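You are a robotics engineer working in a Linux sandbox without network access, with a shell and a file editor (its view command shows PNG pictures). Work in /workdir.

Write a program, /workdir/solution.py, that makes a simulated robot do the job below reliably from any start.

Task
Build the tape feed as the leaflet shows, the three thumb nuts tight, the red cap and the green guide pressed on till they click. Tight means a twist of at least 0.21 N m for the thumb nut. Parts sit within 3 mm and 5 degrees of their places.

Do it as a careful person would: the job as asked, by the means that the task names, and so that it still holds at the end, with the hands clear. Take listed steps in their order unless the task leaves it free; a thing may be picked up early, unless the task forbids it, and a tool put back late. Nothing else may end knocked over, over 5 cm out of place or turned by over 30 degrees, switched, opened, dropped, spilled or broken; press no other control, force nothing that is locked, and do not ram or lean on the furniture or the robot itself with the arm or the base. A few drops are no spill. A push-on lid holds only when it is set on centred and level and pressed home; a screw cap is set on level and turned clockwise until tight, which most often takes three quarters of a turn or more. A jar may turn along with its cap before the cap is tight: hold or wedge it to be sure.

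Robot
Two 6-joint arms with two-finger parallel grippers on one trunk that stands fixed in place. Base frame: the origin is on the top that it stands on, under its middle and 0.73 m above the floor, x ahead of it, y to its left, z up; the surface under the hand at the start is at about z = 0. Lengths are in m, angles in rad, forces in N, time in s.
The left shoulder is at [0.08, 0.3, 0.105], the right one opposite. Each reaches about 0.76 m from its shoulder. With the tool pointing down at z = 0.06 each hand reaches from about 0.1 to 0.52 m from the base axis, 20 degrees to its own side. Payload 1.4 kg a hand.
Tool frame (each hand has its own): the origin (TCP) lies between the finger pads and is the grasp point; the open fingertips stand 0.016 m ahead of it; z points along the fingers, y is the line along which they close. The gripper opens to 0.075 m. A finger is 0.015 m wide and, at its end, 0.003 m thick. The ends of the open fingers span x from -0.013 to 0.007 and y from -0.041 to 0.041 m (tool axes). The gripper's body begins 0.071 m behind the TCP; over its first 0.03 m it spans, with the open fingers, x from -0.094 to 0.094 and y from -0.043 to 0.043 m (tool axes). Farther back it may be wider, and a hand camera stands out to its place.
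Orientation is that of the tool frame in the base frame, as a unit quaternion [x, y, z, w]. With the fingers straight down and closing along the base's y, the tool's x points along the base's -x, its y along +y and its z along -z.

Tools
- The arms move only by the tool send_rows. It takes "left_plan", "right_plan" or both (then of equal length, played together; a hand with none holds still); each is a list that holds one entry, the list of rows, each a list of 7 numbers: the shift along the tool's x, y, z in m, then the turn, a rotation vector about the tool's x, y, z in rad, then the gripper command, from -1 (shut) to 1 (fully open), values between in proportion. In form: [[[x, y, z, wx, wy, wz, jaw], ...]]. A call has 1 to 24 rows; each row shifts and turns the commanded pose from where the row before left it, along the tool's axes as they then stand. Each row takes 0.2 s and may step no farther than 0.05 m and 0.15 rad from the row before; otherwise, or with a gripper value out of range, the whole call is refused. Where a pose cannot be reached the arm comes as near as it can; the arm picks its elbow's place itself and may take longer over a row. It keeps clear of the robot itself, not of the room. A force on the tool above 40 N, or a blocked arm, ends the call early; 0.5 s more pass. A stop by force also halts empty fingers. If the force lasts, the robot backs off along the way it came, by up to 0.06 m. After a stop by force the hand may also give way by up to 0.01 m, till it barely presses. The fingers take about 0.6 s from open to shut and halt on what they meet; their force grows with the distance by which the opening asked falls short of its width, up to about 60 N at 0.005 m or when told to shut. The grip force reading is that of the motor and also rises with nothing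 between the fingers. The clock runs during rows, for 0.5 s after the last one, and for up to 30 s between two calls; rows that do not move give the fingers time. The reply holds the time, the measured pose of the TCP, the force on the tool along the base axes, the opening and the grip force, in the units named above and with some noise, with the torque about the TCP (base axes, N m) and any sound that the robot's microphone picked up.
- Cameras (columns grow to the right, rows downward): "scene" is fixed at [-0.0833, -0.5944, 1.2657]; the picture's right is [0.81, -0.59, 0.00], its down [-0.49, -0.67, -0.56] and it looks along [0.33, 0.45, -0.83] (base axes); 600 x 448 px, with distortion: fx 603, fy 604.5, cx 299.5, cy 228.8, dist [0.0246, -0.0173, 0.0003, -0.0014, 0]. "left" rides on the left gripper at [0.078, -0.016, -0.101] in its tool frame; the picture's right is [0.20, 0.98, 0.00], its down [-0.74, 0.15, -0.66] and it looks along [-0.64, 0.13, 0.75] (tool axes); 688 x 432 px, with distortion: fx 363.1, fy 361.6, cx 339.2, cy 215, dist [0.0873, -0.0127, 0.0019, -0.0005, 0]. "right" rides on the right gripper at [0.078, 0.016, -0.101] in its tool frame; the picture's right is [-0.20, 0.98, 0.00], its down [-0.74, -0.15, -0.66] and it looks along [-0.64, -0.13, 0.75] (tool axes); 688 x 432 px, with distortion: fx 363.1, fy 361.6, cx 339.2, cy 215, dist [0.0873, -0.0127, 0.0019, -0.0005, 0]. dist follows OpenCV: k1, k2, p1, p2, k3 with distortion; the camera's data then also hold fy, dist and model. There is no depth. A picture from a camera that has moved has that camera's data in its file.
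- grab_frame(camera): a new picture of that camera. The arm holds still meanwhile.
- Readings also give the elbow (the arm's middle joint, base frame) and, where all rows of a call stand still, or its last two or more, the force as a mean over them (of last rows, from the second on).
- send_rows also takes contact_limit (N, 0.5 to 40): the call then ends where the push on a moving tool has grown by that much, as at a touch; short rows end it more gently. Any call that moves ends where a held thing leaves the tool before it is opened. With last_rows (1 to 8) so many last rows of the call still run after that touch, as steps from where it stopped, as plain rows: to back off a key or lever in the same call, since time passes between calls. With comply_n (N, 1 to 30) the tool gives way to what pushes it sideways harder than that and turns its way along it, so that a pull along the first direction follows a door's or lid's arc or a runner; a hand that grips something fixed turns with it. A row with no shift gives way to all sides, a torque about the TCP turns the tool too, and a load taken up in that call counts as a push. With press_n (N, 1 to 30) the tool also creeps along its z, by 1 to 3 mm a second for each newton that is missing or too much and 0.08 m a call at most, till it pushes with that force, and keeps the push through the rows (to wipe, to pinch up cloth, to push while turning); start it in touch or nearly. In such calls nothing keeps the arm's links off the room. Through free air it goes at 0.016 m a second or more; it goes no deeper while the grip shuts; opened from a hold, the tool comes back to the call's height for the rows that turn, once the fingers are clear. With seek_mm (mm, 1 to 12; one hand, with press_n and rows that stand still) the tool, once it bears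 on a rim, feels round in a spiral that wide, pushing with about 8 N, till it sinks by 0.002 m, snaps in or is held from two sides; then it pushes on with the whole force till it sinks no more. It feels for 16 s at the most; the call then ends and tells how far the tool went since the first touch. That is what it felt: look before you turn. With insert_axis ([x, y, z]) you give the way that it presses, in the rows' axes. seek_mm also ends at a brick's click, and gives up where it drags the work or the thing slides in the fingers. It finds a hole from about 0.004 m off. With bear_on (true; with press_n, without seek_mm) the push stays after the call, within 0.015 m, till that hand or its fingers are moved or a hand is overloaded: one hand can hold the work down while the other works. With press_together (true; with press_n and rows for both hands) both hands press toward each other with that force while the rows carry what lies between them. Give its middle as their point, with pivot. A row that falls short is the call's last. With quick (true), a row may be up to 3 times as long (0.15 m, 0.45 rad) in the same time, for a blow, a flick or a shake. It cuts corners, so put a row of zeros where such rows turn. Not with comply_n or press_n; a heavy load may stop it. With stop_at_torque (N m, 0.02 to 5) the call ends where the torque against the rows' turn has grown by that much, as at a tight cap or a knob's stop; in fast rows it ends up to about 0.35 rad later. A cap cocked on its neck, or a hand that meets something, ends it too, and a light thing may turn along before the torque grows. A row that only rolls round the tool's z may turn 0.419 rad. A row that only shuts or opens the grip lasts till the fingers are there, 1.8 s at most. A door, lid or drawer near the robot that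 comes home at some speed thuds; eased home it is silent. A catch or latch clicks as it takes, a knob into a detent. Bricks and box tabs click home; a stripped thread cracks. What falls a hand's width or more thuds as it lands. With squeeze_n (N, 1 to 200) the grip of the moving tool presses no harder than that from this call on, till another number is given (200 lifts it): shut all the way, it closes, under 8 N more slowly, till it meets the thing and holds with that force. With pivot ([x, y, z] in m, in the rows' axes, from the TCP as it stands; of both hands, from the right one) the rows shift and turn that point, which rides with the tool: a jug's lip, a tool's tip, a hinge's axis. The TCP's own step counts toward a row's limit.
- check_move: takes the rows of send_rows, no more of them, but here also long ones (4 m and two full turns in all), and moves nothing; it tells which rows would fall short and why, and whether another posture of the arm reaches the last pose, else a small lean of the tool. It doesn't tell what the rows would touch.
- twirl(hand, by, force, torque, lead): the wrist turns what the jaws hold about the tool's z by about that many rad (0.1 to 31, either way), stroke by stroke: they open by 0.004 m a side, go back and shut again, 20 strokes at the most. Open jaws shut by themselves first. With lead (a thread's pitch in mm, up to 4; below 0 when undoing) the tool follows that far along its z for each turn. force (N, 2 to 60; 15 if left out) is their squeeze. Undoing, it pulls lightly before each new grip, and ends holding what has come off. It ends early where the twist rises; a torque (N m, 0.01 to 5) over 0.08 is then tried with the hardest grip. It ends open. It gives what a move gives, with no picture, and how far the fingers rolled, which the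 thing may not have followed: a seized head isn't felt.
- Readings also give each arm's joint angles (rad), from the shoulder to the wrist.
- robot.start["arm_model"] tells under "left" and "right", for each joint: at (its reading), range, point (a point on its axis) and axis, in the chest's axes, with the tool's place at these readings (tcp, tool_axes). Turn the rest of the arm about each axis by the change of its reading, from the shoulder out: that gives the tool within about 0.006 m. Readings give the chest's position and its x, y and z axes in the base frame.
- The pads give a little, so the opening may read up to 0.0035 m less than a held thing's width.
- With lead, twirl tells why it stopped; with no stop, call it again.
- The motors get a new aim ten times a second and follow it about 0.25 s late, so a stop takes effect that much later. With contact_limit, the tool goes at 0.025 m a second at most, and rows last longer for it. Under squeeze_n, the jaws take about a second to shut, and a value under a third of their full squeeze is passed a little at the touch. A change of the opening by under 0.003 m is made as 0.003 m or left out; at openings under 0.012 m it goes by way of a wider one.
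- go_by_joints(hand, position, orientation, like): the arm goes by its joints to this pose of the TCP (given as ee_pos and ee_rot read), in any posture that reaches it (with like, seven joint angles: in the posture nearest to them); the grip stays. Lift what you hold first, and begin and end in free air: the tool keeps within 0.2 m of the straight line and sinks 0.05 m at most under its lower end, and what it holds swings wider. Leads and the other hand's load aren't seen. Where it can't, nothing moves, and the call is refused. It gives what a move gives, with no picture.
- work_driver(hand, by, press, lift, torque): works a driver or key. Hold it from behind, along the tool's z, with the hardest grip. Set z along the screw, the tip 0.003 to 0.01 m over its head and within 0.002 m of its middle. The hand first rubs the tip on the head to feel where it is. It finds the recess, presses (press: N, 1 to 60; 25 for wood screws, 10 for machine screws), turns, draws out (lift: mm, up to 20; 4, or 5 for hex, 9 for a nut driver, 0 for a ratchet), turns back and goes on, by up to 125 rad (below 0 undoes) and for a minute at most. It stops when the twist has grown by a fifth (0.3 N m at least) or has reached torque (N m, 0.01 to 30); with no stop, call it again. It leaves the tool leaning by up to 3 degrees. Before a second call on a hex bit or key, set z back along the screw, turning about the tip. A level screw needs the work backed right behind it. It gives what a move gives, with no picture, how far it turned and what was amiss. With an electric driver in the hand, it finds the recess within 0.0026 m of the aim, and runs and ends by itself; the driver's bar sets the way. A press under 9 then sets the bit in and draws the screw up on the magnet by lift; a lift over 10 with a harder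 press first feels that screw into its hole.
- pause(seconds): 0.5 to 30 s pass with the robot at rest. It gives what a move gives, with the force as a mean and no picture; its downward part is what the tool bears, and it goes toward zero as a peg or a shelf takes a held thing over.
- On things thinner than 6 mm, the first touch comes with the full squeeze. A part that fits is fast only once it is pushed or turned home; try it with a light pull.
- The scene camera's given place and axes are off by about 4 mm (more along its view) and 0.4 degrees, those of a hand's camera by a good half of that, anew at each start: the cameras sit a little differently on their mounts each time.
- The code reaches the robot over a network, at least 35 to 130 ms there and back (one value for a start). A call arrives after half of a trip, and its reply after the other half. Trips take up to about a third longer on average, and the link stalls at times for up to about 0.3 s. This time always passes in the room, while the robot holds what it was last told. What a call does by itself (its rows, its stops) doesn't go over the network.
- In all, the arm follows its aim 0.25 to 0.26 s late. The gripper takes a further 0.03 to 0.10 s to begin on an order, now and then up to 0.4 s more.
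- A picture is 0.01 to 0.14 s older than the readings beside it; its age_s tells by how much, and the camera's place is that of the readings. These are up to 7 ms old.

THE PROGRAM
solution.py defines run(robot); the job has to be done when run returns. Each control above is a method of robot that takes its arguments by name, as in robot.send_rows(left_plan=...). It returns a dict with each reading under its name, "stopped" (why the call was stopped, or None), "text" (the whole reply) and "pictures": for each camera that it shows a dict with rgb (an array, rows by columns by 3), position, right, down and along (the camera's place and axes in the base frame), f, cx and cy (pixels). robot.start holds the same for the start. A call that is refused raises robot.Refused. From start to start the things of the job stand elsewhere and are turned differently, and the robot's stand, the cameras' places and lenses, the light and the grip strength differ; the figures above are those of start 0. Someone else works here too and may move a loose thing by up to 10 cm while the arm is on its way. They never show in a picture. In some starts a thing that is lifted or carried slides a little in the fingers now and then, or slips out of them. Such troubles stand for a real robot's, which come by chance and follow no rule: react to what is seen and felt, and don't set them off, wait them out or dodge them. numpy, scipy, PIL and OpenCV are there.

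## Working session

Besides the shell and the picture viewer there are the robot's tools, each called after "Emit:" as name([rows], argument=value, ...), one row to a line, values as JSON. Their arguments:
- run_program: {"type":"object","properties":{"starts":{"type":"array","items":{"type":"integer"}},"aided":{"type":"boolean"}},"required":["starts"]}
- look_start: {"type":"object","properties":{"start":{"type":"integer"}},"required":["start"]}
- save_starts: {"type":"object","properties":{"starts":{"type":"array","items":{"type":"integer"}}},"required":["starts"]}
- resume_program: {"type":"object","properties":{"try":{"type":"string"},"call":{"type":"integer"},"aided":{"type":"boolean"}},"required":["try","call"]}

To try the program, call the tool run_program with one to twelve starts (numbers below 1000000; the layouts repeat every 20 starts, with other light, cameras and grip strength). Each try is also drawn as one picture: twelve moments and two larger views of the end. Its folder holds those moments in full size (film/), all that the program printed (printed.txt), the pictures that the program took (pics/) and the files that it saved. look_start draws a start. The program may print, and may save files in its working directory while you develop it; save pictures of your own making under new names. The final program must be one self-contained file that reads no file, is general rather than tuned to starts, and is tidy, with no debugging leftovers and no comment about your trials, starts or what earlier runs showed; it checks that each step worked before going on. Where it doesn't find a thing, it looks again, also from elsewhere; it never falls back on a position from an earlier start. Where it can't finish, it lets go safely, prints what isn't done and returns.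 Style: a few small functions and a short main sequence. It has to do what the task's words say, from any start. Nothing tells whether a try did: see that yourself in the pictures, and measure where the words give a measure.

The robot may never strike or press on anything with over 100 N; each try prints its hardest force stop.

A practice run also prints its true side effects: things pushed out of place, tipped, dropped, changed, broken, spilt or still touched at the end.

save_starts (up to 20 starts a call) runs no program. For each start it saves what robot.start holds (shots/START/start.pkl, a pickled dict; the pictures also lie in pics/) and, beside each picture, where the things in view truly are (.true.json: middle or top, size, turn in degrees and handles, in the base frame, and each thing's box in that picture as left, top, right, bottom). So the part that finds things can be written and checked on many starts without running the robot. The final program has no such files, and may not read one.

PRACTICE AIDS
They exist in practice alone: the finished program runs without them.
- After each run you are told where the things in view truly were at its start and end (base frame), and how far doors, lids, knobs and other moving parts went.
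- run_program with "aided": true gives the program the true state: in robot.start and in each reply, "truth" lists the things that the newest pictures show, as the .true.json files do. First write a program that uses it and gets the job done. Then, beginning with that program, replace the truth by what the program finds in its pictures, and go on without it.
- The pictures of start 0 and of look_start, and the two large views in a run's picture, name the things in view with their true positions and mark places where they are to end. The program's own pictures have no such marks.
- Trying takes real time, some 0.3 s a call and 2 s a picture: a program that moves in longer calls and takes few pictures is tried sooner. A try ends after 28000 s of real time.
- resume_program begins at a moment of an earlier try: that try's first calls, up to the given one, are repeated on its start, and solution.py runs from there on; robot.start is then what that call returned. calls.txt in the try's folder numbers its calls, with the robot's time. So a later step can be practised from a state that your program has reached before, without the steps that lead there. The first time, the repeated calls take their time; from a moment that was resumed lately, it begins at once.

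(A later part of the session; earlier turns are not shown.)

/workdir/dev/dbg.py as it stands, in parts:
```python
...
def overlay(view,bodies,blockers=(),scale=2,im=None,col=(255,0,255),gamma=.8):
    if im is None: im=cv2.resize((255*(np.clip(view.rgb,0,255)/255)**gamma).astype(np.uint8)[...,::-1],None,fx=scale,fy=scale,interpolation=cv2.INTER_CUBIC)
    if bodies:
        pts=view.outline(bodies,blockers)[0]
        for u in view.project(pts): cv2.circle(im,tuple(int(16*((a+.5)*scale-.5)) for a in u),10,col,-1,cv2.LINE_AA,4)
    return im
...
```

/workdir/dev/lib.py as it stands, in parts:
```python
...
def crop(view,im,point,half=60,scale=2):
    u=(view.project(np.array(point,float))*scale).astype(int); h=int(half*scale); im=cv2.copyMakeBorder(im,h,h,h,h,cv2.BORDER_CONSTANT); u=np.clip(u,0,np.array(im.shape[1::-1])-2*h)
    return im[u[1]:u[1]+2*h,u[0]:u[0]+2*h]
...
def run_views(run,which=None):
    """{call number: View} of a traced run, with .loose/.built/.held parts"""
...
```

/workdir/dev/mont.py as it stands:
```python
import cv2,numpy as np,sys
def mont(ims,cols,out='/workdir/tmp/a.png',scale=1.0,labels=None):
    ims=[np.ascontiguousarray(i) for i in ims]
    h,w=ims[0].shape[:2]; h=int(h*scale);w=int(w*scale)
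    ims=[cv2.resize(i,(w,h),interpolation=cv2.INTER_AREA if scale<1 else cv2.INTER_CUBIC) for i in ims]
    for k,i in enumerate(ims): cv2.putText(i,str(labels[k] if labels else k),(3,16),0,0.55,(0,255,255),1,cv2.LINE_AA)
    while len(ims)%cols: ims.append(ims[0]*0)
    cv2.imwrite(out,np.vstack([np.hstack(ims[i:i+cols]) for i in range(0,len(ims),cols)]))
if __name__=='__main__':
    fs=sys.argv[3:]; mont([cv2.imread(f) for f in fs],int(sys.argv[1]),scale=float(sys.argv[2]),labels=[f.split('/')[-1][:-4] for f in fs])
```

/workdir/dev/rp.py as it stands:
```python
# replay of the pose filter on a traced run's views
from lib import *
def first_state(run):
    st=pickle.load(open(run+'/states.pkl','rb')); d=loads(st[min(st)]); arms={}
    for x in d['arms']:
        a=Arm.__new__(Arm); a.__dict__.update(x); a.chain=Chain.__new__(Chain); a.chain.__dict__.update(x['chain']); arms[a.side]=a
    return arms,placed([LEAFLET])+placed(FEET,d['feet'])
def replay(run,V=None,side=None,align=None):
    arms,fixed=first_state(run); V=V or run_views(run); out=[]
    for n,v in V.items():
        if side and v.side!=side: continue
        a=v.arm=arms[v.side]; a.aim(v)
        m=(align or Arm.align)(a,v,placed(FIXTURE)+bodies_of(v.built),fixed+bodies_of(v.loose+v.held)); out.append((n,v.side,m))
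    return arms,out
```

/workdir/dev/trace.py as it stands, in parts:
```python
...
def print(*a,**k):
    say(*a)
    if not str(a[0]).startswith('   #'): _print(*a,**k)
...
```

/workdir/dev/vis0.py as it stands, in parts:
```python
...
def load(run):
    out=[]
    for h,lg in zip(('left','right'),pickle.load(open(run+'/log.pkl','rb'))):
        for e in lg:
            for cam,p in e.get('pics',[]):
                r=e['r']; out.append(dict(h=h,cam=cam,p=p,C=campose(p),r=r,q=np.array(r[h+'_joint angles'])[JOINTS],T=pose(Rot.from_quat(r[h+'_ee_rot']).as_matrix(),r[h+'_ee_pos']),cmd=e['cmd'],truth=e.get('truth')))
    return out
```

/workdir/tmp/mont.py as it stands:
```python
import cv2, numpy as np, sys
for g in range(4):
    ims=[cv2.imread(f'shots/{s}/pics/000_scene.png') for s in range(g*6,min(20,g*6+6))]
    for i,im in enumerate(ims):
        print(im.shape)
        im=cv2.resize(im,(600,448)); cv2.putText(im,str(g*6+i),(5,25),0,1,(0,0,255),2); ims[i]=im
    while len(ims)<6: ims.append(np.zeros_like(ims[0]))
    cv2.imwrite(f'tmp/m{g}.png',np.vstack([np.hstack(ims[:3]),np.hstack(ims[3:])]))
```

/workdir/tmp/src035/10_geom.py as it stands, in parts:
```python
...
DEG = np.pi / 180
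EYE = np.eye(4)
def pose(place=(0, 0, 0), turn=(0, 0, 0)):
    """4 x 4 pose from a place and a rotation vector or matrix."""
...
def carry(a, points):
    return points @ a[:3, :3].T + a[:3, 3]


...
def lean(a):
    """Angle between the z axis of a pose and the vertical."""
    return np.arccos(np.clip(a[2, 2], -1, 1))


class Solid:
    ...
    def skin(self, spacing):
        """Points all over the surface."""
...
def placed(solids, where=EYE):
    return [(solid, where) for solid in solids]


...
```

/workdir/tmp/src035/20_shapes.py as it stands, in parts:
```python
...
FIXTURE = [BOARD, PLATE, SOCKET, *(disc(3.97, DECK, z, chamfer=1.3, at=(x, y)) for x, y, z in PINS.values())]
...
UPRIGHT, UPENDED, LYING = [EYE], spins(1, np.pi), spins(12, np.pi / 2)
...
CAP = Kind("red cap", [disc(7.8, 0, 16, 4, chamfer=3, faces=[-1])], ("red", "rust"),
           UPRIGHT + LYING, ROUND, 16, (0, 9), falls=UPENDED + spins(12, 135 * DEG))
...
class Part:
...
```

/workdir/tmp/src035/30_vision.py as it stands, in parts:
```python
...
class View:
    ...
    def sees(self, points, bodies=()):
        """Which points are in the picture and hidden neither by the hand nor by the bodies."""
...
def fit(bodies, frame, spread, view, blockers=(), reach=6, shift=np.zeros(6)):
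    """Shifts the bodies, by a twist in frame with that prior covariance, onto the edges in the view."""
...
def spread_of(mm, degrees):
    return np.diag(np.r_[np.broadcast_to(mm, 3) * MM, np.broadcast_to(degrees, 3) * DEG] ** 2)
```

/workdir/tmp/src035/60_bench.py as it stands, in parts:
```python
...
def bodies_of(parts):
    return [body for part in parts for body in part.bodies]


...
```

```bash
cd /workdir; ls runs | tail -20; cat dev/t62.py; cat dev/sv.py; cat dev/t42.py; cat dev/trace.py; cat dev/dbg.py
```

```text
034_start209
034_start210
034_start211
034_start214
035_start1000
035_start1003
035_start1007
035_start1008
035_start1012
035_start1013
035_start1014
035_start1015
035_start1016
035_start1017
035_start1018
035_start1019
036_start1000
036_start1017
036_start327
036_start335
# bridge orientation: support of both ways round in every view that shows it loose
from rp import *
for r in sys.argv[1:]:
    run=glob.glob('/workdir/runs/'+r+'*')[0]; arms,fixed=first_state(run)
    ns=[d['n'] for d in map(loads,pickle.load(open(run+'/views.pkl','rb'))) if any(k is BRIDGE for k,_ in d['loose'])]
    V=run_views(run,ns); out=[]
    for n,v in V.items():
        p=next(p for p in v.loose if p.kind is BRIDGE); others=fixed+placed(FIXTURE[2:])+bodies_of(v.built+[o for o in v.loose if o is not p])
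        shown=v.sees(carry(p.pose,p.kind.skin[::5]),others).mean()
        if shown<.4: continue
        P=p.pose if p.pose[0,0]>0 else p.pose@spins(2)[1]
        s=[fit(Part(BRIDGE,P@t).bodies,pose(p.place),spread_of((3,3,.7),(.5,.5,10)),v,others,5).support for t in spins(2)]
        out.append('%s%d:%.2f%+.2f'%('' if p.pose[0,0]>0 else 'X',n,s[0],s[0]-s[1]))
    print(r[-3:],*out,flush=True)
# usage: sv.py run half scale n n n ...  -> tmp/a.png crops round the tool's pad (half=0: whole picture)
from lib import *
run=glob.glob('/workdir/runs/'+sys.argv[1]+'*')[0]; half=int(sys.argv[2]); sc=float(sys.argv[3]); ns=[int(a) for a in sys.argv[4:]]
V=run_views(run,ns); ims=[]
for n in ns:
    v=V[n]; allb=placed(FIXTURE)+bodies_of(v.built)
    im=overlay(v,allb if not os.environ.get('NO') else [],bodies_of(v.held+v.loose),scale=sc,col=(255,255,0),gamma=.7)
    if not os.environ.get('NO'): overlay(v,bodies_of(v.held+v.loose),allb,scale=sc,im=im)
    if half: im=crop(v,im,(v.tool@pose((0,0,float(os.environ.get('Z',.025)))))[:3,3],half,sc).copy()
    cv2.putText(im,str(n),(5,20),0,.7,(0,0,255),2); ims.append(im)
cols=max(1,min(len(ims),1500//ims[0].shape[1]))
while len(ims)%cols: ims.append(np.zeros_like(ims[0]))
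cv2.imwrite('/workdir/tmp/a.png',np.vstack([np.hstack(ims[i:i+cols]) for i in range(0,len(ims),cols)]))
from rp import *
import lib
run=glob.glob('/workdir/runs/'+sys.argv[1]+'*')[0]; n=int(sys.argv[2]); K={k.name:k for k in KINDS+[RUBBER]}; kind=K[sys.argv[3]]
arms,fixed=first_state(run); v=run_views(run,[n])[n]
known=fixed+placed(FIXTURE[2:])+bodies_of(v.built); s=Sight(v,known)
g0,r0=lib.guesses,lib.refine
def g(s,k,p):
    r=g0(s,k,p); print('guess',k.name,p,[(round(x.score,2),(x.place*1000).round(),round(lean(x.pose)/DEG)) for x in sorted(r,key=lambda x:-x.score)[:4]]); return r
def rf(s,p,b):
    r=r0(s,p,b); print(' refine',p.kind.name,(r[0].place*1000).round(),'score %.2f overlap %.2f sup %.2f'%(r[0].score,*r[1:])); return r
lib.guesses,lib.refine=g,rf
C={'wood':(90,160,210),'table':(110,150,110),'plate':(120,110,100),'light':(255,255,255),'black':(0,0,0),'blue':(255,80,0),'brass':(0,200,255),'brown':(30,60,120),'rust':(0,80,200),'red':(0,0,255),'green':(0,200,0)}
im=np.array([[C[p] for p in row] for row in s.paint],np.uint8); im[~s.open]//=3
print([(p.kind.name,p.place,p.score) for p in detect(s,[kind],known)])
cv2.imwrite('../tmp/a.png',cv2.resize(im,None,fx=3,fy=3,interpolation=0))

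# ---- tracing (development only)
import io
class _P(pickle.Pickler):
    def persistent_id(s,o):
        if isinstance(o,Kind): return ('k',o.name)
        if isinstance(o,Rec): return ('r',)
        if isinstance(o,Terrain): return ('t',)
        if o is LEAFLET: return ('l',)
class _U(pickle.Unpickler):
    def find_class(s,m,n): return globals()[n] if n in('Bench','Arm','Chain','Part','Solid','Match','Seat') else super().find_class(m,n)
    def persistent_load(s,p): return {k.name:k for k in KINDS+[RUBBER]}[p[1]] if p[0]=='k' else REC if p[0]=='r' else LEAFLET if p[0]=='l' else None
def _plain(b): return dict(arms=[{**a.__dict__,'chain':a.chain.__dict__,'reply':None} for a in b.arms],working=b.arms.index(b.working),feet=b.fixed[-1][1],loose=[(p.kind,p.pose,p.score,p.mounted) for p in b.loose],built=[(p.kind,p.pose) for p in b.built])
def _unplain(d):
    b=Bench.__new__(Bench); b.arms=[]
    for x in d['arms']:
        a=Arm.__new__(Arm); a.mishaps=[]; a.span=None; a.__dict__.update(x); a.chain=Chain.__new__(Chain); a.chain.__dict__.update(x['chain']); b.arms.append(a)
    b.origin=None; b.last_seen={}; b.vain_searches=[]; b.working=b.arms[d['working']]; b.loose=[Part(*x) for x in d['loose']]; b.built=[Part(*x) for x in d['built']]
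    b.fixed=placed([LEAFLET])+placed(FEET,d['feet']); b.ground=Terrain(placed(FIXTURE+STAND)+b.fixed); return b
def dumps(o): f=io.BytesIO(); _P(f).dump(o); return f.getvalue()
def loads(b): return _U(io.BytesIO(b)).load()
W0=time.time(); STATES={}; VIEWS=[]; LOG=[]; N0=0
def say(*a): LOG.append(' '.join(map(str,a)))
def mm(v): return np.round(np.array(v)*1000,1)
def wrap(owner,name,before=None,after=None):
    f=globals()[name] if owner is None else getattr(owner,name)
    def g(*a,**k):
        if before: before(*a,**k)
        r=f(*a,**k)
        if after: after(r,*a,**k)
        return r
    globals().__setitem__(name,g) if owner is None else setattr(owner,name,g)
def _desc(m):
    def st(P,s):
        T=P@s.grasp; h=np.arctan2(-T[1,0],-T[0,0]); return 'at %s yaw %.0f lean %.0f lift %.1f op %.0f sl %.2f'%(mm(P[:2,3]).round(),h/DEG,np.arccos(-T[2,2])/DEG,s.lift*1000,s.opening*1000,m.arm.slack(m.arm.rough_joints(T)))
    return '%s cost %.1f %s %s | %s %s'%(m.part.kind.name,m.cost,m.arm.side,st(m.part.pose,m.pick),st(m.seat.pose,m.put),'' if m.seat.depth else 'SPARE')
WALL=2400
class TimeUp(BaseException): pass
def _fetch(b,m):
    BENCH[0]=b
    STATES[REC.n]=dumps(_plain(b)); say('#%d t%.0f wall%.0f'%(REC.n,b.working.reply['t'],time.time()-W0),_desc(m),'MOUNTED' if m.part.mounted else ''); m.was=m.part.pose
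def _closed(r,b,arm,part,pick): say('  close: moved',mm(r[0].place-part.place),'score %.2f lift %.1f op %.0f'%(r[0].score,r[1].lift*1000,r[1].opening*1000),truth_off(r[0]))
wrap(None,'close_in',None,_closed)
wrap(None,'take_hold',_fetch,lambda r,b,m: say('  #%d gripped: w %.1f'%(REC.n,m.arm.width*1000),'hold-nominal',mm(twist(inv(m.pick.grasp),m.arm.hold)[:3])))
def _late(*a,**k):
    if time.time()-W0>WALL: raise TimeUp()
wrap(None,'travel',_late)
TRUE={'spacer':'brass spacer','platter':'reel platter','reel':'small tape reel','cover':'reel cover','sleeve':'pillar sleeve','bridge':'roller bridge','red cap':'oil cap','green guide':'tape guide'}
BENCH=[None]
def truth_off(part):
    """estimate minus truth (mm), true tilt"""
    T=next((r.get('truth') for n,k,r in REC.log[::-1] if n=='grab_frame'),None)
    if not T or BENCH[0] is None: return ''
    f0=np.r_[np.round((inv(BENCH[0].arms[0].base)[:2,3]-(.035,.045))/.05)*.05+(.035,.045),0]
    c=[t for t in T if t['name']==TRUE.get(part.kind.name,part.kind.name)]
    if not c: return 'true?'
    t=min(c,key=lambda t:norm(t['centre']-f0-part.place)); return 'est-true %s tilt %.0f/%d'%(mm(part.place-t['centre']+f0),lean(part.pose)/DEG,t['tilt'])
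def _look(v,b,arm,held=()):
    VIEWS.append(dumps(dict(n=REC.n,side=arm.side,tool=v.tool,camera=v.camera,read=np.array(next(r for n,k,r in REC.log[::-1] if n=='grab_frame')['pictures'][arm.side]['position']),width=v.width,posture=v.posture,gain=arm.gain,loose=[(p.kind,p.pose) for p in b.loose],built=[(p.kind,p.pose) for p in b.built],held=[(p.kind,p.pose) for p in held])))
wrap(Bench,'look',None,_look)
wrap(Arm,'align',None,lambda m,arm,v,*a: REC.n>31 and say('  #%d align'%REC.n,mm(m.shift),'sup %.2f len %.0f'%(m.support,m.length)))
def _hand(r,b,arm):
    h,sup=r; d=loads(VIEWS.pop()); p=Part(arm.kind,d['tool']@h); VIEWS.append(dumps({**d,'held':[(arm.kind,p.pose)]}))
    D=inv(PAD)@h@inv(arm.hold)@PAD; w=twist(EYE,D); say('     in hand',mm(w[:3]),np.round(w[3:]/DEG,1),'sup %.2f'%sup,truth_off(p))
wrap(None,'spot_in_hand',None,_hand)
wrap(Arm,'settle',lambda arm,*a:setattr(arm,'n0',REC.n),lambda r,arm,g,*a: say('     settle x%d'%(REC.n-arm.n0),mm((arm.tool-g)[:3,3]),'bias',mm(arm.bias)))
wrap(None,'lower',None,lambda r,arm,g,lo: say('  #%d lower to %.1f'%(REC.n,lo*1000),mm((arm.tool-raised(g,lo))[:3,3]),'F',arm.reply[arm.side+'_wrist_force'],'w %.1f'%(arm.width*1000)))
wrap(None,'enter',lambda arm,*a:setattr(arm,'n1',REC.n),lambda r,arm,s,g,*a: say('  #%d SPIRAL'%REC.n,r,mm((arm.tool-raised(g,s.depth))[:3,3])) if REC.n>arm.n1+1 else None)
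wrap(None,'start_thread',None,lambda r,*a: say('  #%d thread'%REC.n,r))
wrap(None,'tighten',lambda arm,*a:setattr(arm,'n2',len(REC.log)),lambda r,arm,*a: say('  #%d tight'%REC.n,r,[x[2][arm.side+'_torque'][2] for x in REC.log[arm.n2:] if x[2][arm.side+'_width']<.031]))
wrap(None,'peer',lambda b,p,t,*a: say('  #%d PEER'%REC.n,mm(p),t))
wrap(None,'find_on_seat',None,lambda p,b,v,s: say('  #%d seat'%REC.n,*(('NONE',) if not p else (mm(p.place-s.pose[:3,3]),'lean %.1f sup %.2f'%(lean(p.pose)/DEG,p.score),truth_off(p)))))
wrap(Arm,'press',lambda arm,*a,**k:setattr(arm,'t0',arm.tool),lambda r,arm,*a,**k: say('  #%d press'%REC.n,a,k,r,mm((arm.tool-arm.t0)[:3,3]),'F',arm.reply[arm.side+'_wrist_force']))
_print=print
def print(*a,**k):
    say(*a)
    if not str(a[0]).startswith('   #'): _print(*a,**k)
_attempt=attempt
def attempt(f,*a):
    def g(*a):
        try: f(*a)
        except Setback: raise
        except Exception:
            import traceback; print(traceback.format_exc()); raise
    return _attempt(g,*a)
_run=run
def run(robot):
    global REC; REC=robot=Rec(robot); t0=time.process_time()
    try:
        if RESUME:
            st=pickle.load(open(RESUME[0]+'/states.pkl','rb')); REC.n=RESUME[1]; b=_unplain(loads(st[RESUME[1]]))
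            r=robot._r.pause(seconds=0.5) if 'left_ee_pos' not in robot.start else robot.start
            REC.n+=r is not robot.start
            for a in b.arms: a.note(r)
            resumed(b)
        else: _run(robot)
    except TimeUp: print('WALL LIMIT')
    finally:
        robot.save(); pickle.dump(STATES,open('states.pkl','wb')); pickle.dump(VIEWS,open('views.pkl','wb')); say('cpu %.0f wall %.0f'%(time.process_time()-t0,time.time()-W0)); open('log.txt','w').write('\n'.join(LOG)+'\n')
def resumed(b):
    global Bench
    B=Bench; Bench=lambda r:b; b.survey=lambda *a:None
    try: _run(REC)
    finally: Bench=B
RESUME=None

# ================= development only
import pickle, time, os, sys
np.set_printoptions(precision=1,suppress=True,linewidth=200)
class Rec:
    def __init__(s,robot): s._r=robot; s.start=robot.start; s.Refused=robot.Refused; s.log=[]; s.n=0; s.verbose=True
    def __getattr__(s,name):
        def call(**kw):
            s.n+=1
            try: r=getattr(s._r,name)(**kw)
            except s.Refused as e: s.log.append((name,kw,str(e))); print('   #%d %s REFUSED %s'%(s.n,name,e)); raise
            s.log.append((name,kw,{k:({c:{a:b for a,b in p.items() if a!='rgb'} for c,p in v.items()} if k=='pictures' else v) for k,v in r.items()}))
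            extra={k:v for k,v in r.items() if v and not k.startswith(('left_','right_','chest','left joints','right joints')) and k not in('t','text','pictures','truth','arm_model','stops so far','head pan, tilt') and not k.startswith('stopped in')}
            if extra and s.verbose: print('   #%d %s'%(s.n,name),extra)
            return r
        return call
    def save(s): pickle.dump(({k:v for k,v in s.start.items()},s.log),open('rec.pkl','wb'))
REC=None
def overlay(view,bodies,blockers=(),scale=2,im=None,col=(255,0,255),gamma=.8):
    if im is None: im=cv2.resize((255*(np.clip(view.rgb,0,255)/255)**gamma).astype(np.uint8)[...,::-1],None,fx=scale,fy=scale,interpolation=cv2.INTER_CUBIC)
    if bodies:
        pts=view.outline(bodies,blockers)[0]
        for u in view.project(pts): cv2.circle(im,tuple(int(16*((a+.5)*scale-.5)) for a in u),10,col,-1,cv2.LINE_AA,4)
    return im
def shot(view,bodies,tag=''):
    os.makedirs('dbg',exist_ok=True); cv2.imwrite('dbg/%03d_%s.jpg'%(REC.n,tag.replace(' ','_')),overlay(view,bodies)[:720])
```

```bash
cd /workdir; ls runs/036*327*; grep -n -i "cap" runs/036*327*/log.txt | cut -c1-220 | tail -60
```

```text
calls.txt
film
film.png
log.txt
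pics
printed.txt
rec.pkl
solution.py
states.pkl
views.pkl
444:#818 t1686 wall2751 red cap cost 3.3 right at [-131. -463.] yaw 10 lean 30 lift 0.4 op 32 sl 0.25 | at [-11. -48.] yaw -15 lean 60 lift 0.8 op 23 sl 0.35  
452:Setback: test failure of the red cap.
475:#872 t1803 wall2923 red cap cost 9.4 left at [ 89. -35.] yaw -57 lean 15 lift 1.1 op 32 sl 0.61 | at [ -30. -240.] yaw 30 lean 15 lift 1.1 op 23 sl 0.20 SPARE 
484:#889 t1857 wall2975 red cap cost 2.9 right at [ -30. -240.] yaw 30 lean 52 lift 2.2 op 32 sl 0.32 | at [-11. -48.] yaw 165 lean 38 lift 0.0 op 23 sl 0.30  
509:Setback: the red cap does not go on.
516:#951 t2000 wall3179 red cap cost 1.7 left at [ 93. -41.] yaw -105 lean 0 lift 0.0 op 32 sl 0.30 | at [-11. -48.] yaw -135 lean 0 lift 0.0 op 23 sl 0.28  
542:Setback: the red cap does not go on.
```

```bash
cd /workdir; sed -n 444,560p runs/036*327*/log.txt | cut -c1-200; cat dev/rp.py; cat dev/lib.py | head -60
```

```text
#818 t1686 wall2751 red cap cost 3.3 right at [-131. -463.] yaw 10 lean 30 lift 0.4 op 32 sl 0.25 | at [-11. -48.] yaw -15 lean 60 lift 0.8 op 23 sl 0.35  
  #821 align [ 0.4 -0.5  0.2  0.7  0.8  0.1] sup 0.64 len 144
  close: moved [0.5 2.2 0.1] score 1.01 lift 0.3 op 32 est-true [-0.2 -0.7  0.3] tilt 90/90
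     settle x1 [-1.1  0.1 -0.2] bias [ 0.5 -2.9  0.1 -2.   0.5  1.9]
  #824 gripped: w 14.9 hold-nominal [-0.  -2.1  1.2]
  #828 align [-0.6 -0.2 -0.3 -0.1  0.3  0.9] sup 0.63 len 2844
     in hand [ 0.5 -0.1 -0.7] [ 0.1 -1.3 -0.1] sup 0.70 true?
     settle x3 [0.4 0.2 0.9] bias [ 1.7  5.  -4.   4.   1.3 -3.3]
Setback: test failure of the red cap.
  #836 align [-1.2  0.4  0.1  0.9 -0.1  0.2] sup 0.58 len 1578
     in hand [ 0.8 -0.  -1.2] [ 0.1 -1.4 -0.1] sup 0.97 est-true [-0.3 -0.1  0.4] tilt 88/90
     settle x1 [-0.3  0.4  2.9] bias [ 0.6  2.1  2.6 -3.4  1.9 -1.5]
  #838 lower to 2.3 [-0.9  0.9  1.1] F [0.9, 0.5, 0.4] w 14.9
  #840 PEER [ 90. -40.  17.] 20
  #847 align [-0.1 -0.2 -0.1  1.4  1.1 -1.4] sup 0.52 len 1323
#847 t1748 wall2829 green guide cost 3.6 right at [ -50. -220.] yaw -69 lean 38 lift 0.1 op 42 sl 0.51 | at [   0. -152.] yaw 90 lean 52 lift 0.0 op 33 sl 0.77  
  #853 align [ 0.4 -0.2  0.5  0.8  0.3 -0.6] sup 0.65 len 595
  close: moved [-0.3 -0.5 -0.1] score 0.84 lift 0.3 op 42 est-true [-0.3 -0.2  0. ] tilt 90/90
     settle x1 [ 0.8 -0.4 -0.1] bias [ 0.1  0.2  1.4 -0.4  2.6 -0.6]
  #856 gripped: w 24.6 hold-nominal [ 0.  -0.8 -0.5]
  #861 align [ 0.1  0.4  0.2  0.1  0.8 -0.7] sup 0.58 len 1786
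     in hand [-1.1 -0.3  0.8] [ 0.1  0.6 -0.3] sup 0.52 true?
     settle x1 [-0.4 -0.1 -0.5] bias [ 0.5 -0.   0.  -0.9  1.3  0.2]
     settle x2 [ 0.3 -0.8 -1.1] bias [-1.2 -1.8 -3.3  1.4  1.4  2.7]
  #865 SPIRAL True [ 0.4  0.9 -6.7]
  #866 align [ 0.2  0.1  0.  -0.4  0.4  0.1] sup 0.65 len 1658
     in hand [-0.4 -0.3 -0.3] [1.7 0.5 1.3] sup 0.63 true?
   #867 send_rows {'heard': 'snap'}
  #868 press (28,) {} None [-0.1 -0.2 -3.5] F [-2.8, -0.9, 2.7]
  #871 align [ 0.1  0.2  0.1 -0.4  0.8 -0.2] sup 0.54 len 1756
  #871 seat [0.4 0.  0.5] lean 1.2 sup 0.61 true?
#872 t1803 wall2923 red cap cost 9.4 left at [ 89. -35.] yaw -57 lean 15 lift 1.1 op 32 sl 0.61 | at [ -30. -240.] yaw 30 lean 15 lift 1.1 op 23 sl 0.20 SPARE 
  #879 align [ 0.1 -0.5 -0.   1.3  0.8 -0. ] sup 0.63 len 1230
  close: moved [-0.1 -0.5  0.1] score 0.89 lift 1.0 op 32 est-true [-1.2  1.4  0.1] tilt 90/88
     settle x1 [-0.4  1.   1.4] bias [ 0.5  1.8  0.1 -1.9 -0.8 -2. ]
  #882 gripped: w 14.6 hold-nominal [ 0.  -1.5 -0.6]
  #886 align [-0.2  0.4 -0.8 -1.2 -0.9  0.5] sup 0.53 len 1570
     in hand [ 0.3  0.  -0.9] [-0.  -0.5 -0.1] sup 0.93 true?
     settle x0 [ 0.2 -0.7  2.1] bias [0. 0. 0. 0. 0. 0.]
  #887 lower to 1.1 [-0.5  1.8 -0.7] F [-0.4, -0.7, 0.2] w 14.6
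#889 t1857 wall2975 red cap cost 2.9 right at [ -30. -240.] yaw 30 lean 52 lift 2.2 op 32 sl 0.32 | at [-11. -48.] yaw 165 lean 38 lift 0.0 op 23 sl 0.30  
  #896 align [ 0.2  0.4 -0.1 -0.6  1.2 -1.5] sup 0.62 len 3784
  close: moved [-1.5  1.6  0.4] score 0.91 lift 1.8 op 32 true?
     settle x2 [-0.6 -1.  -1. ] bias [ 0.9 -0.9 -3.8 -1.4  1.9  2.8]
  #900 gripped: w 14.6 hold-nominal [ 0.  -2.6  0.6]
  #905 align [-0.1 -0.2 -0.3  1.  -0.8 -1.3] sup 0.73 len 4233
     in hand [ 0.3  0.1 -0.2] [ 0.  -1.2  0.1] sup 0.93 true?
     settle x3 [ 0.3 -0.5 -0.1] bias [-1.   4.1  2.3 -3.2 -2.9 -0.3]
  #909 lower to 1.8 [ 3.1 -0.  10.2] F [-1.5, -2.6, 1.2] w 14.6
  #910 SPIRAL False [3.5 0.2 3.3]
  #914 align [ 0.3  0.2  0.2 -0.5  0.2 -0. ] sup 0.72 len 4547
     in hand [ 0.3  0.1 -0.3] [ 0.  -1.3  0.1] sup 0.96 true?
     settle x1 [ 0.3 -0.1  0.5] bias [-0.2  2.2 -2.9  3.1 -0.1 -1.7]
  #916 lower to 1.8 [ 2.2  0.1 10.5] F [-0.4, 1.8, 2.9] w 14.6
  #917 SPIRAL False [1.7 0.4 3.3]
  #921 align [ 0.2  0.   0.  -0.4  0.1  0.4] sup 0.66 len 4468
     in hand [ 0.3  0.1 -0.2] [ 0.  -1.2  0.1] sup 0.97 true?
     settle x2 [ 0.   0.3 -0.4] bias [ 0.2  2.7 -0.8  2.  -1.6 -2.5]
  #924 lower to 1.8 [ 1.6  0.6 10.3] F [-0.3, -1.3, 1.0] w 14.6
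  #925 SPIRAL False [ 3.9 -0.8  3.3]
  #929 align [ 0.1 -0.   0.  -0.   0.3  0. ] sup 0.67 len 4455
     in hand [ 0.3  0.1 -0.2] [ 0.  -1.2  0.1] sup 0.94 true?
     settle x1 [-0.3  0.1  0.3] bias [-0.2  1.6 -0.8  0.8 -2.4 -0.7]
  #931 lower to 1.8 [ 2.3  0.  10.1] F [0.1, -1.9, 1.8] w 14.6
  #932 SPIRAL False [3.  0.  3.4]
Setback: the red cap does not go on.
  #940 align [-0.9  0.6 -0.1 -0.  -0.9  0.3] sup 0.58 len 2258
     in hand [0.2 0.1 0.3] [0.  0.4 0.1] sup 0.63 true?
     settle x1 [-0.8  0.   2.2] bias [ 0.2  2.1  0.4 -2.3 -0.1 -1.4]
  #942 lower to 0.6 [-0.3  1.4  3.3] F [-0.1, -0.1, 0.3] w 14.6
  #944 PEER [ 90.  -40.   17.2] 20
  #951 align [-0.4  0.2 -0.1  1.1  0.5 -1.3] sup 0.61 len 1293
#951 t2000 wall3179 red cap cost 1.7 left at [ 93. -41.] yaw -105 lean 0 lift 0.0 op 32 sl 0.30 | at [-11. -48.] yaw -135 lean 0 lift 0.0 op 23 sl 0.28  
  #954 align [-0.1 -0.1  0.1  0.5 -0.6  1. ] sup 0.60 len 2216
  #957 align [ 0.   0.  -0.  -0.2 -0.4  0.6] sup 0.66 len 2335
  close: moved [-2.3 -0.2  0.3] score 0.95 lift 0.0 op 32 est-true [ 0.3 -1.8  0.6] tilt 0/180
     settle x1 [-1.   0.4  1.7] bias [-0.1  2.4 -0.8 -2.   0.4  1.2]
  #960 gripped: w 14.6 hold-nominal [ 0.1  0.2 -1.7]
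  #964 align [-0.1  0.1  0.1  0.  -0.2  0.7] sup 0.75 len 1909
     in hand [ 1.3  0.1 -2.1] [-0.2  1.6  0. ] sup 0.97 est-true [-0.3  0.1  2.5] tilt 2/180
     settle x1 [-0.6 -0.2 -0.1] bias [-0.8 -0.  -0.2 -0.6 -0.5  0.7]
  #966 lower to 1.8 [ 0.5 -0.4  8.5] F [-1.0, 0.1, 3.7] w 14.6
  #967 SPIRAL False [ 1.9 -0.1  1.3]
  #971 align [ 0.1  0.   0.   0.1  0.1 -0.3] sup 0.81 len 1916
     in hand [ 1.3  0.1 -2.1] [-0.2  1.6  0. ] sup 0.97 est-true [-0.4 -0.3  3. ] tilt 1/180
     settle x1 [-0.3 -0.1  1.1] bias [-0.7  2.1 -0.8  0.4 -0.9 -0.1]
  #973 lower to 1.8 [0.9 0.5 8.6] F [0.2, -0.1, 4.6] w 14.6
  #974 SPIRAL False [1.7 0.  1.4]
  #978 align [-0.   0.   0.   0.2 -0.2  0.1] sup 0.74 len 1915
     in hand [ 1.3  0.1 -2. ] [-0.2  1.6  0. ] sup 0.97 est-true [-1.1 -0.3  2.5] tilt 1/180
     settle x1 [ 0.  -0.6 -0.4] bias [-1.1 -0.8 -0.1  1.  -1.6 -1.9]
  #980 lower to 1.8 [0.4 0.2 8.6] F [-0.4, 0.9, 4.6] w 14.6
  #981 SPIRAL False [2.  0.8 1.2]
  #985 align [-0.   0.  -0.   0.2 -0.2 -0. ] sup 0.81 len 1899
     in hand [ 1.2  0.1 -2. ] [-0.2  1.5  0. ] sup 0.97 est-true [-0.3 -0.9  2. ] tilt 1/180
     settle x1 [-0.1  0.4  0.5] bias [ 0.4  0.5  0.4 -1.5  0.4  1.9]
  #987 lower to 1.8 [ 1.1 -0.5  8.3] F [0.2, -0.9, 5.1] w 14.6
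  #988 SPIRAL False [3.  0.5 1.4]
Setback: the red cap does not go on.
WALL LIMIT
cpu 218 wall 3309
# replay of the pose filter on a traced run's views
from lib import *
def first_state(run):
    st=pickle.load(open(run+'/states.pkl','rb')); d=loads(st[min(st)]); arms={}
    for x in d['arms']:
        a=Arm.__new__(Arm); a.__dict__.update(x); a.chain=Chain.__new__(Chain); a.chain.__dict__.update(x['chain']); arms[a.side]=a
    return arms,placed([LEAFLET])+placed(FEET,d['feet'])
def replay(run,V=None,side=None,align=None):
    arms,fixed=first_state(run); V=V or run_views(run); out=[]
    for n,v in V.items():
        if side and v.side!=side: continue
        a=v.arm=arms[v.side]; a.aim(v)
        m=(align or Arm.align)(a,v,placed(FIXTURE)+bodies_of(v.built),fixed+bodies_of(v.loose+v.held)); out.append((n,v.side,m))
    return arms,out
import glob,pickle,sys,json,os,time
sys.path.insert(0,'/workdir/dev')
for _f in sorted(glob.glob('/workdir/dev/src/*.py')): exec(compile(open(_f).read(),_f,'exec'))
from mont import mont
np.set_printoptions(precision=2,suppress=True,linewidth=200)
def overlay(view,bodies,blockers=(),scale=2,im=None,col=(255,0,255),gamma=.8):
    if im is None: im=cv2.resize((255*(np.clip(view.rgb,0,255)/255)**gamma).astype(np.uint8)[...,::-1],None,fx=scale,fy=scale,interpolation=cv2.INTER_CUBIC)
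    if bodies:
        pts=view.outline(bodies,blockers)[0]
        for u in view.project(pts): cv2.circle(im,tuple(int(16*((a+.5)*scale-.5)) for a in u),12,col,-1,cv2.LINE_AA,4)
    return im
def crop(view,im,point,half=60,scale=2):
    u=(view.project(np.array(point,float))*scale).astype(int); h=int(half*scale); im=cv2.copyMakeBorder(im,h,h,h,h,cv2.BORDER_CONSTANT); u=np.clip(u,0,np.array(im.shape[1::-1])-2*h)
    return im[u[1]:u[1]+2*h,u[0]:u[0]+2*h]
def picture(run,n,cam,meta):
    f=sorted(glob.glob(f'{run}/pics/*_{cam}.png'))
    for x in f:
        j=json.load(open(x[:-3]+'json'))
        if np.allclose(j['position'],meta['position'],atol=1e-9) and np.allclose(j['right'],meta['right'],atol=1e-9) and abs(j.get('age_s',0)-meta.get('age_s',0))<1e-9:
            return dict(meta,rgb=cv2.imread(x)[...,::-1].copy())
    raise KeyError((n,cam))
class EndOfLog(Exception): pass
class Replay:
    class Refused(Exception): pass
    def __init__(s,run):
        s.run=run; s.start,s.log=pickle.load(open(run+'/rec.pkl','rb')); s.n=0
    def __getattr__(s,name):
        def call(**kw):
            if s.n>=len(s.log): raise EndOfLog()
            nm,k0,r=s.log[s.n]; s.n+=1
            if nm!=name: raise EndOfLog(f'diverged at {s.n}: {name} vs {nm}')
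            if isinstance(r,str): raise s.Refused(r)
            if name=='grab_frame': r=dict(r,pictures={c:picture(s.run,s.n,c,m) for c,m in r['pictures'].items()})
            return r
        return call
    def truth(s):
        out=[]
        for r in [s.start]+[l[2] for l in s.log if not isinstance(l[2],str)]:
            for t in r.get('truth') or []:
                if not any(o['name']==t['name'] and norm(np.subtract(o['centre'],t['centre']))<.005 for o in out): out.append(t)
        return out
def logged_views(run):
    """arms, [(arm, view)] from a recorded run, without running the program."""
    rb=Replay(run); arms={h:Arm(rb,h) for h in('left','right')}; out=[]
    while rb.n<len(rb.log):
        name,kw,r=rb.log[rb.n]
        if name=='grab_frame': a=arms[kw['camera']]; v=a.snap(); v.n=rb.n; out.append((a,v)); continue
        rb.n+=1
        if isinstance(r,str): continue
        for h,a in arms.items():
            a.note(r)
            if name=='go_by_joints' and kw['hand']==h: a.command=a.chain.joints(pose(kw['position'],Rotation.from_quat(kw['orientation']).as_matrix()))
            elif name=='send_rows' and h+'_plan' in kw:
                T=a.chain.forward(a.command)
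                for row in kw[h+'_plan'][0]: T=T@step(np.array(row[:6]))
                a.command=a.chain.joints(T)
                if np.abs(a.command-a.q).max()>.04: a.command=a.q
    return rb,arms,out
SURVEYS=sorted(['/workdir/runs/010_start21']+glob.glob('/workdir/runs/01[12]_*'),key=lambda r:r[-2:])
def survey_data(n):
```

```bash
cd /workdir/dev; cat > t63.py <<'EOF'
# cap ends: evidence of both ways in every view that shows it loose
from rp import *
ims=[]
for r in sys.argv[1:]:
    run=glob.glob('/workdir/runs/'+r+'*')[0]; arms,fixed=first_state(run)
    ns=[d['n'] for d in map(loads,pickle.load(open(run+'/views.pkl','rb'))) if any(k is CAP and norm(p[:3,3]-d['camera'][:3,3])<.2 for k,p in d['loose'])]
    V=run_views(run,ns); out=[]
    for n,v in V.items():
        p=next(p for p in v.loose if p.kind is CAP); others=fixed+placed(FIXTURE[2:])+bodies_of(v.built+[o for o in v.loose if o is not p])
        shown=v.sees(carry(p.pose,p.kind.skin[::5]),others).mean()
        if shown<.4: continue
        s=[fit(Part(CAP,p.pose@t).bodies,pose(p.place),spread_of((3,3,.7),(.5,.5,10)),v,others,5) for t in (EYE,UPENDED[0])]
        out.append('%d[%d]:%.2f/%d %.2f/%d |'%(n,lean(p.pose)/DEG,s[0].support,s[0].length,s[1].support,s[1].length))
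        im=crop(v,overlay(v,[],scale=2,gamma=.7),p.place,40,2).copy(); cv2.putText(im,'%s %d'%(r[-4:],n),(2,14),0,.45,(0,255,255),1); cv2.putText(im,'%.2f %.2f'%(s[0].support,s[1].support),(2,155),0,.45,(0,255,255),1); ims.append(im)
    print(r[-4:],*out,flush=True)
ims=ims[:63]
while len(ims)%9: ims.append(np.zeros_like(ims[0]))
cv2.imwrite('/workdir/tmp/a.png',np.vstack([np.hstack(ims[i:i+9]) for i in range(0,len(ims),9)]))
EOF
export OMP_NUM_THREADS=1 OPENBLAS_NUM_THREADS=1; time python3 t63.py $(ls ../runs | grep -E '^03[56]' | tac)
```

```text
t335 360[0]:0.99/163 0.74/282 | 817[0]:0.93/108 0.73/208 | 867[0]:0.82/108 0.61/206 |
t327 821[90]:1.00/120 0.71/119 | 879[89]:0.93/131 0.45/222 | 896[90]:0.98/129 0.17/248 | 954[0]:1.00/120 0.84/222 | 957[0]:1.00/123 0.83/228 |
1017 520[0]:1.00/182 0.32/306 | 849[0]:0.83/61 0.82/107 | 892[0]:0.96/120 0.78/227 | 972[0]:0.93/132 0.71/239 |
1000 839[0]:0.97/117 0.80/222 | 887[0]:0.95/131 0.74/233 |Traceback (most recent call last):
  File "/workdir/dev/t63.py", line 5, in <module>
    run=glob.glob('/workdir/runs/'+r+'*')[0]; arms,fixed=first_state(run)
                                                         ~~~~~~~~~~~^^^^^
  File "/workdir/dev/rp.py", line 4, in first_state
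    st=pickle.load(open(run+'/states.pkl','rb')); d=loads(st[min(st)]); arms={}
                   ~~~~^^^^^^^^^^^^^^^^^^^^^^^^
FileNotFoundError: [Errno 2] No such file or directory: '/workdir/runs/035_start1019/states.pkl'

real	0m2.741s
user	0m2.353s
sys	0m0.191s
```

View /workdir/tmp/a.png

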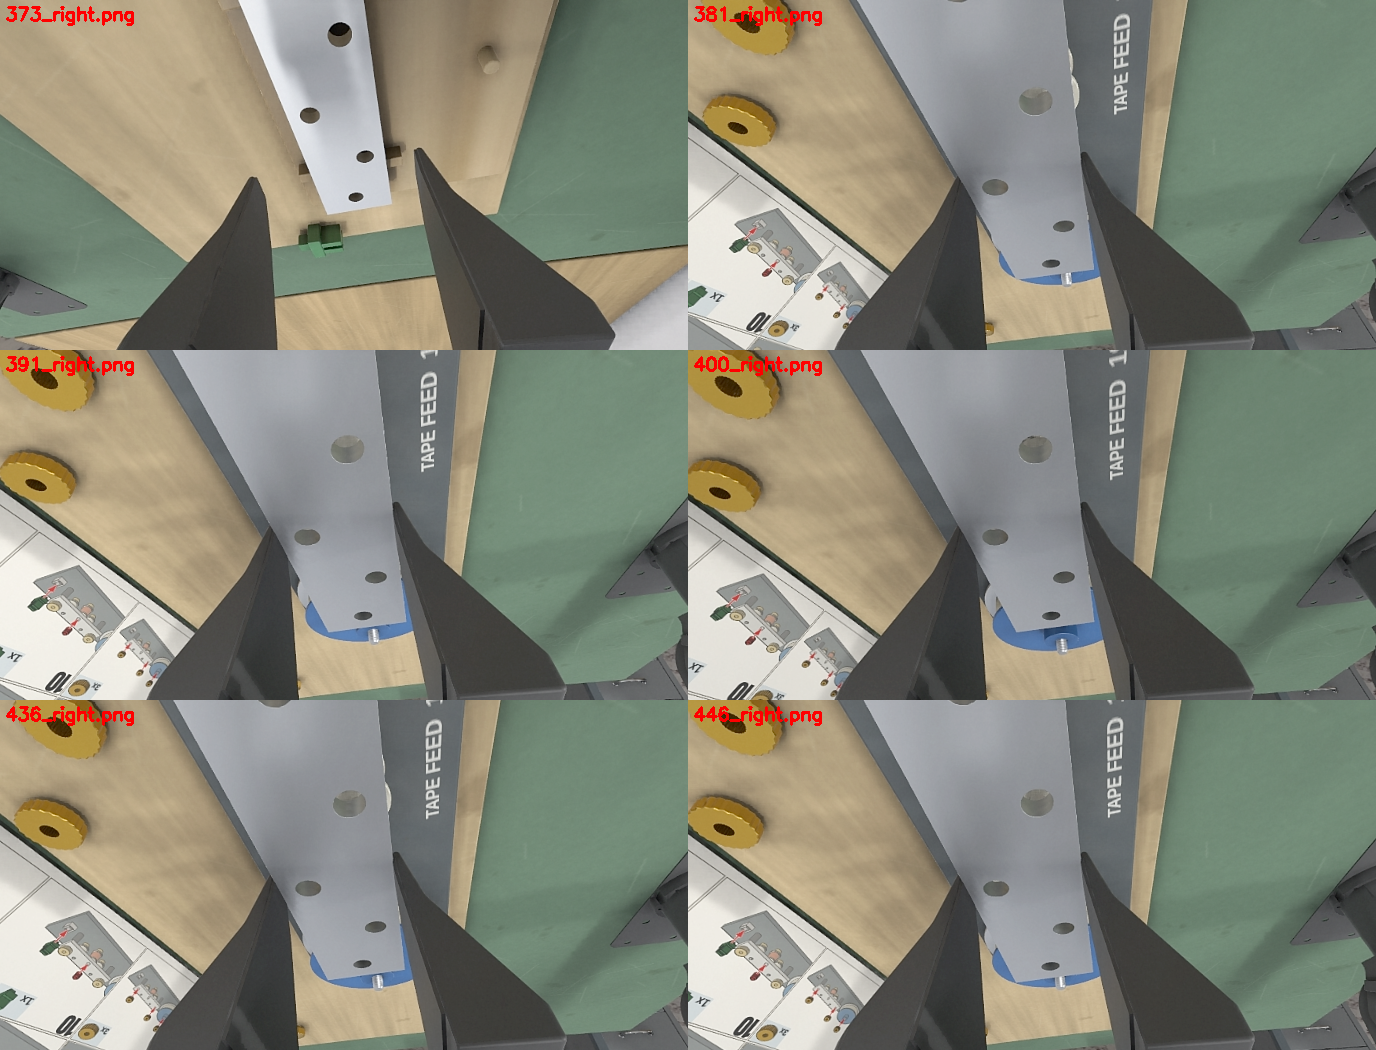

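```bash
cd /workdir/dev; export OMP_NUM_THREADS=1 OPENBLAS_NUM_THREADS=1; time python3 t63.py $(ls ../runs | grep -E '^03[346]' | tac)
```

```text
t335 360[0]:0.99/163 0.74/282 | 817[0]:0.93/108 0.73/208 | 867[0]:0.82/108 0.61/206 |
t327 821[90]:1.00/120 0.71/119 | 879[89]:0.93/131 0.45/222 | 896[90]:0.98/129 0.17/248 | 954[0]:1.00/120 0.84/222 | 957[0]:1.00/123 0.83/228 |
1017 520[0]:1.00/182 0.32/306 | 849[0]:0.83/61 0.82/107 | 892[0]:0.96/120 0.78/227 | 972[0]:0.93/132 0.71/239 |
1000 839[0]:0.97/117 0.80/222 | 887[0]:0.95/131 0.74/233 |
t214 488[135]:0.84/132 0.35/205 | 503[90]:0.96/133 0.81/248 | 531[0]:1.00/129 0.73/230 |
t211 564[0]:1.00/132 0.77/234 |
t210 568[0]:1.00/133 0.79/233 |
t209 528[135]:0.98/138 0.33/219 | 542[90]:0.94/131 0.75/246 |
t207 567[90]:1.00/124 0.71/123 | 589[1]:0.96/117 0.79/223 |
t206 221[0]:1.00/145 0.26/258 | 468[0]:1.00/181 0.74/317 | 506[0]:1.00/136 0.78/242 |
t205 571[0]:0.98/130 0.81/235 |
t204 530[0]:1.00/138 0.33/232 | 533[0]:1.00/135 0.80/236 | 536[0]:1.00/135 0.78/235 |
t203 508[0]:0.73/136 0.21/231 |
t202 584[0]:0.98/130 0.77/229 |
t201 530[90]:0.95/141 0.75/259 | 556[0]:1.00/125 0.76/225 |
t200 534[0]:1.00/133 0.80/235 |
t198 542[89]:0.82/134 0.62/242 |
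t197 490[0]:0.76/68 0.73/123 | 525[0]:1.00/128 0.75/226 |
t194 502[135]:0.85/136 0.48/209 | 517[90]:0.98/134 0.82/251 |
t191 559[0]:1.00/137 0.28/234 |
t190 555[0]:1.00/133 0.78/235 |
t189 523[135]:0.94/139 0.37/218 | 538[90]:0.99/135 0.80/253 |
t188 527[0]:1.00/128 0.79/232 |
t187 542[89]:1.00/126 0.72/125 |
t186 496[0]:1.00/186 0.77/325 | 533[0]:1.00/139 0.29/242 |
t185 572[0]:1.00/126 0.78/227 |
t183 526[0]:0.69/141 0.19/242 | 529[47]:0.55/135 0.29/207 | 532[0]:0.67/140 0.34/235 |
t182 246[0]:0.92/150 0.71/272 | 493[0]:0.97/115 0.78/215 |
real	0m8.742s
user	0m8.276s
sys	0m0.308s
```

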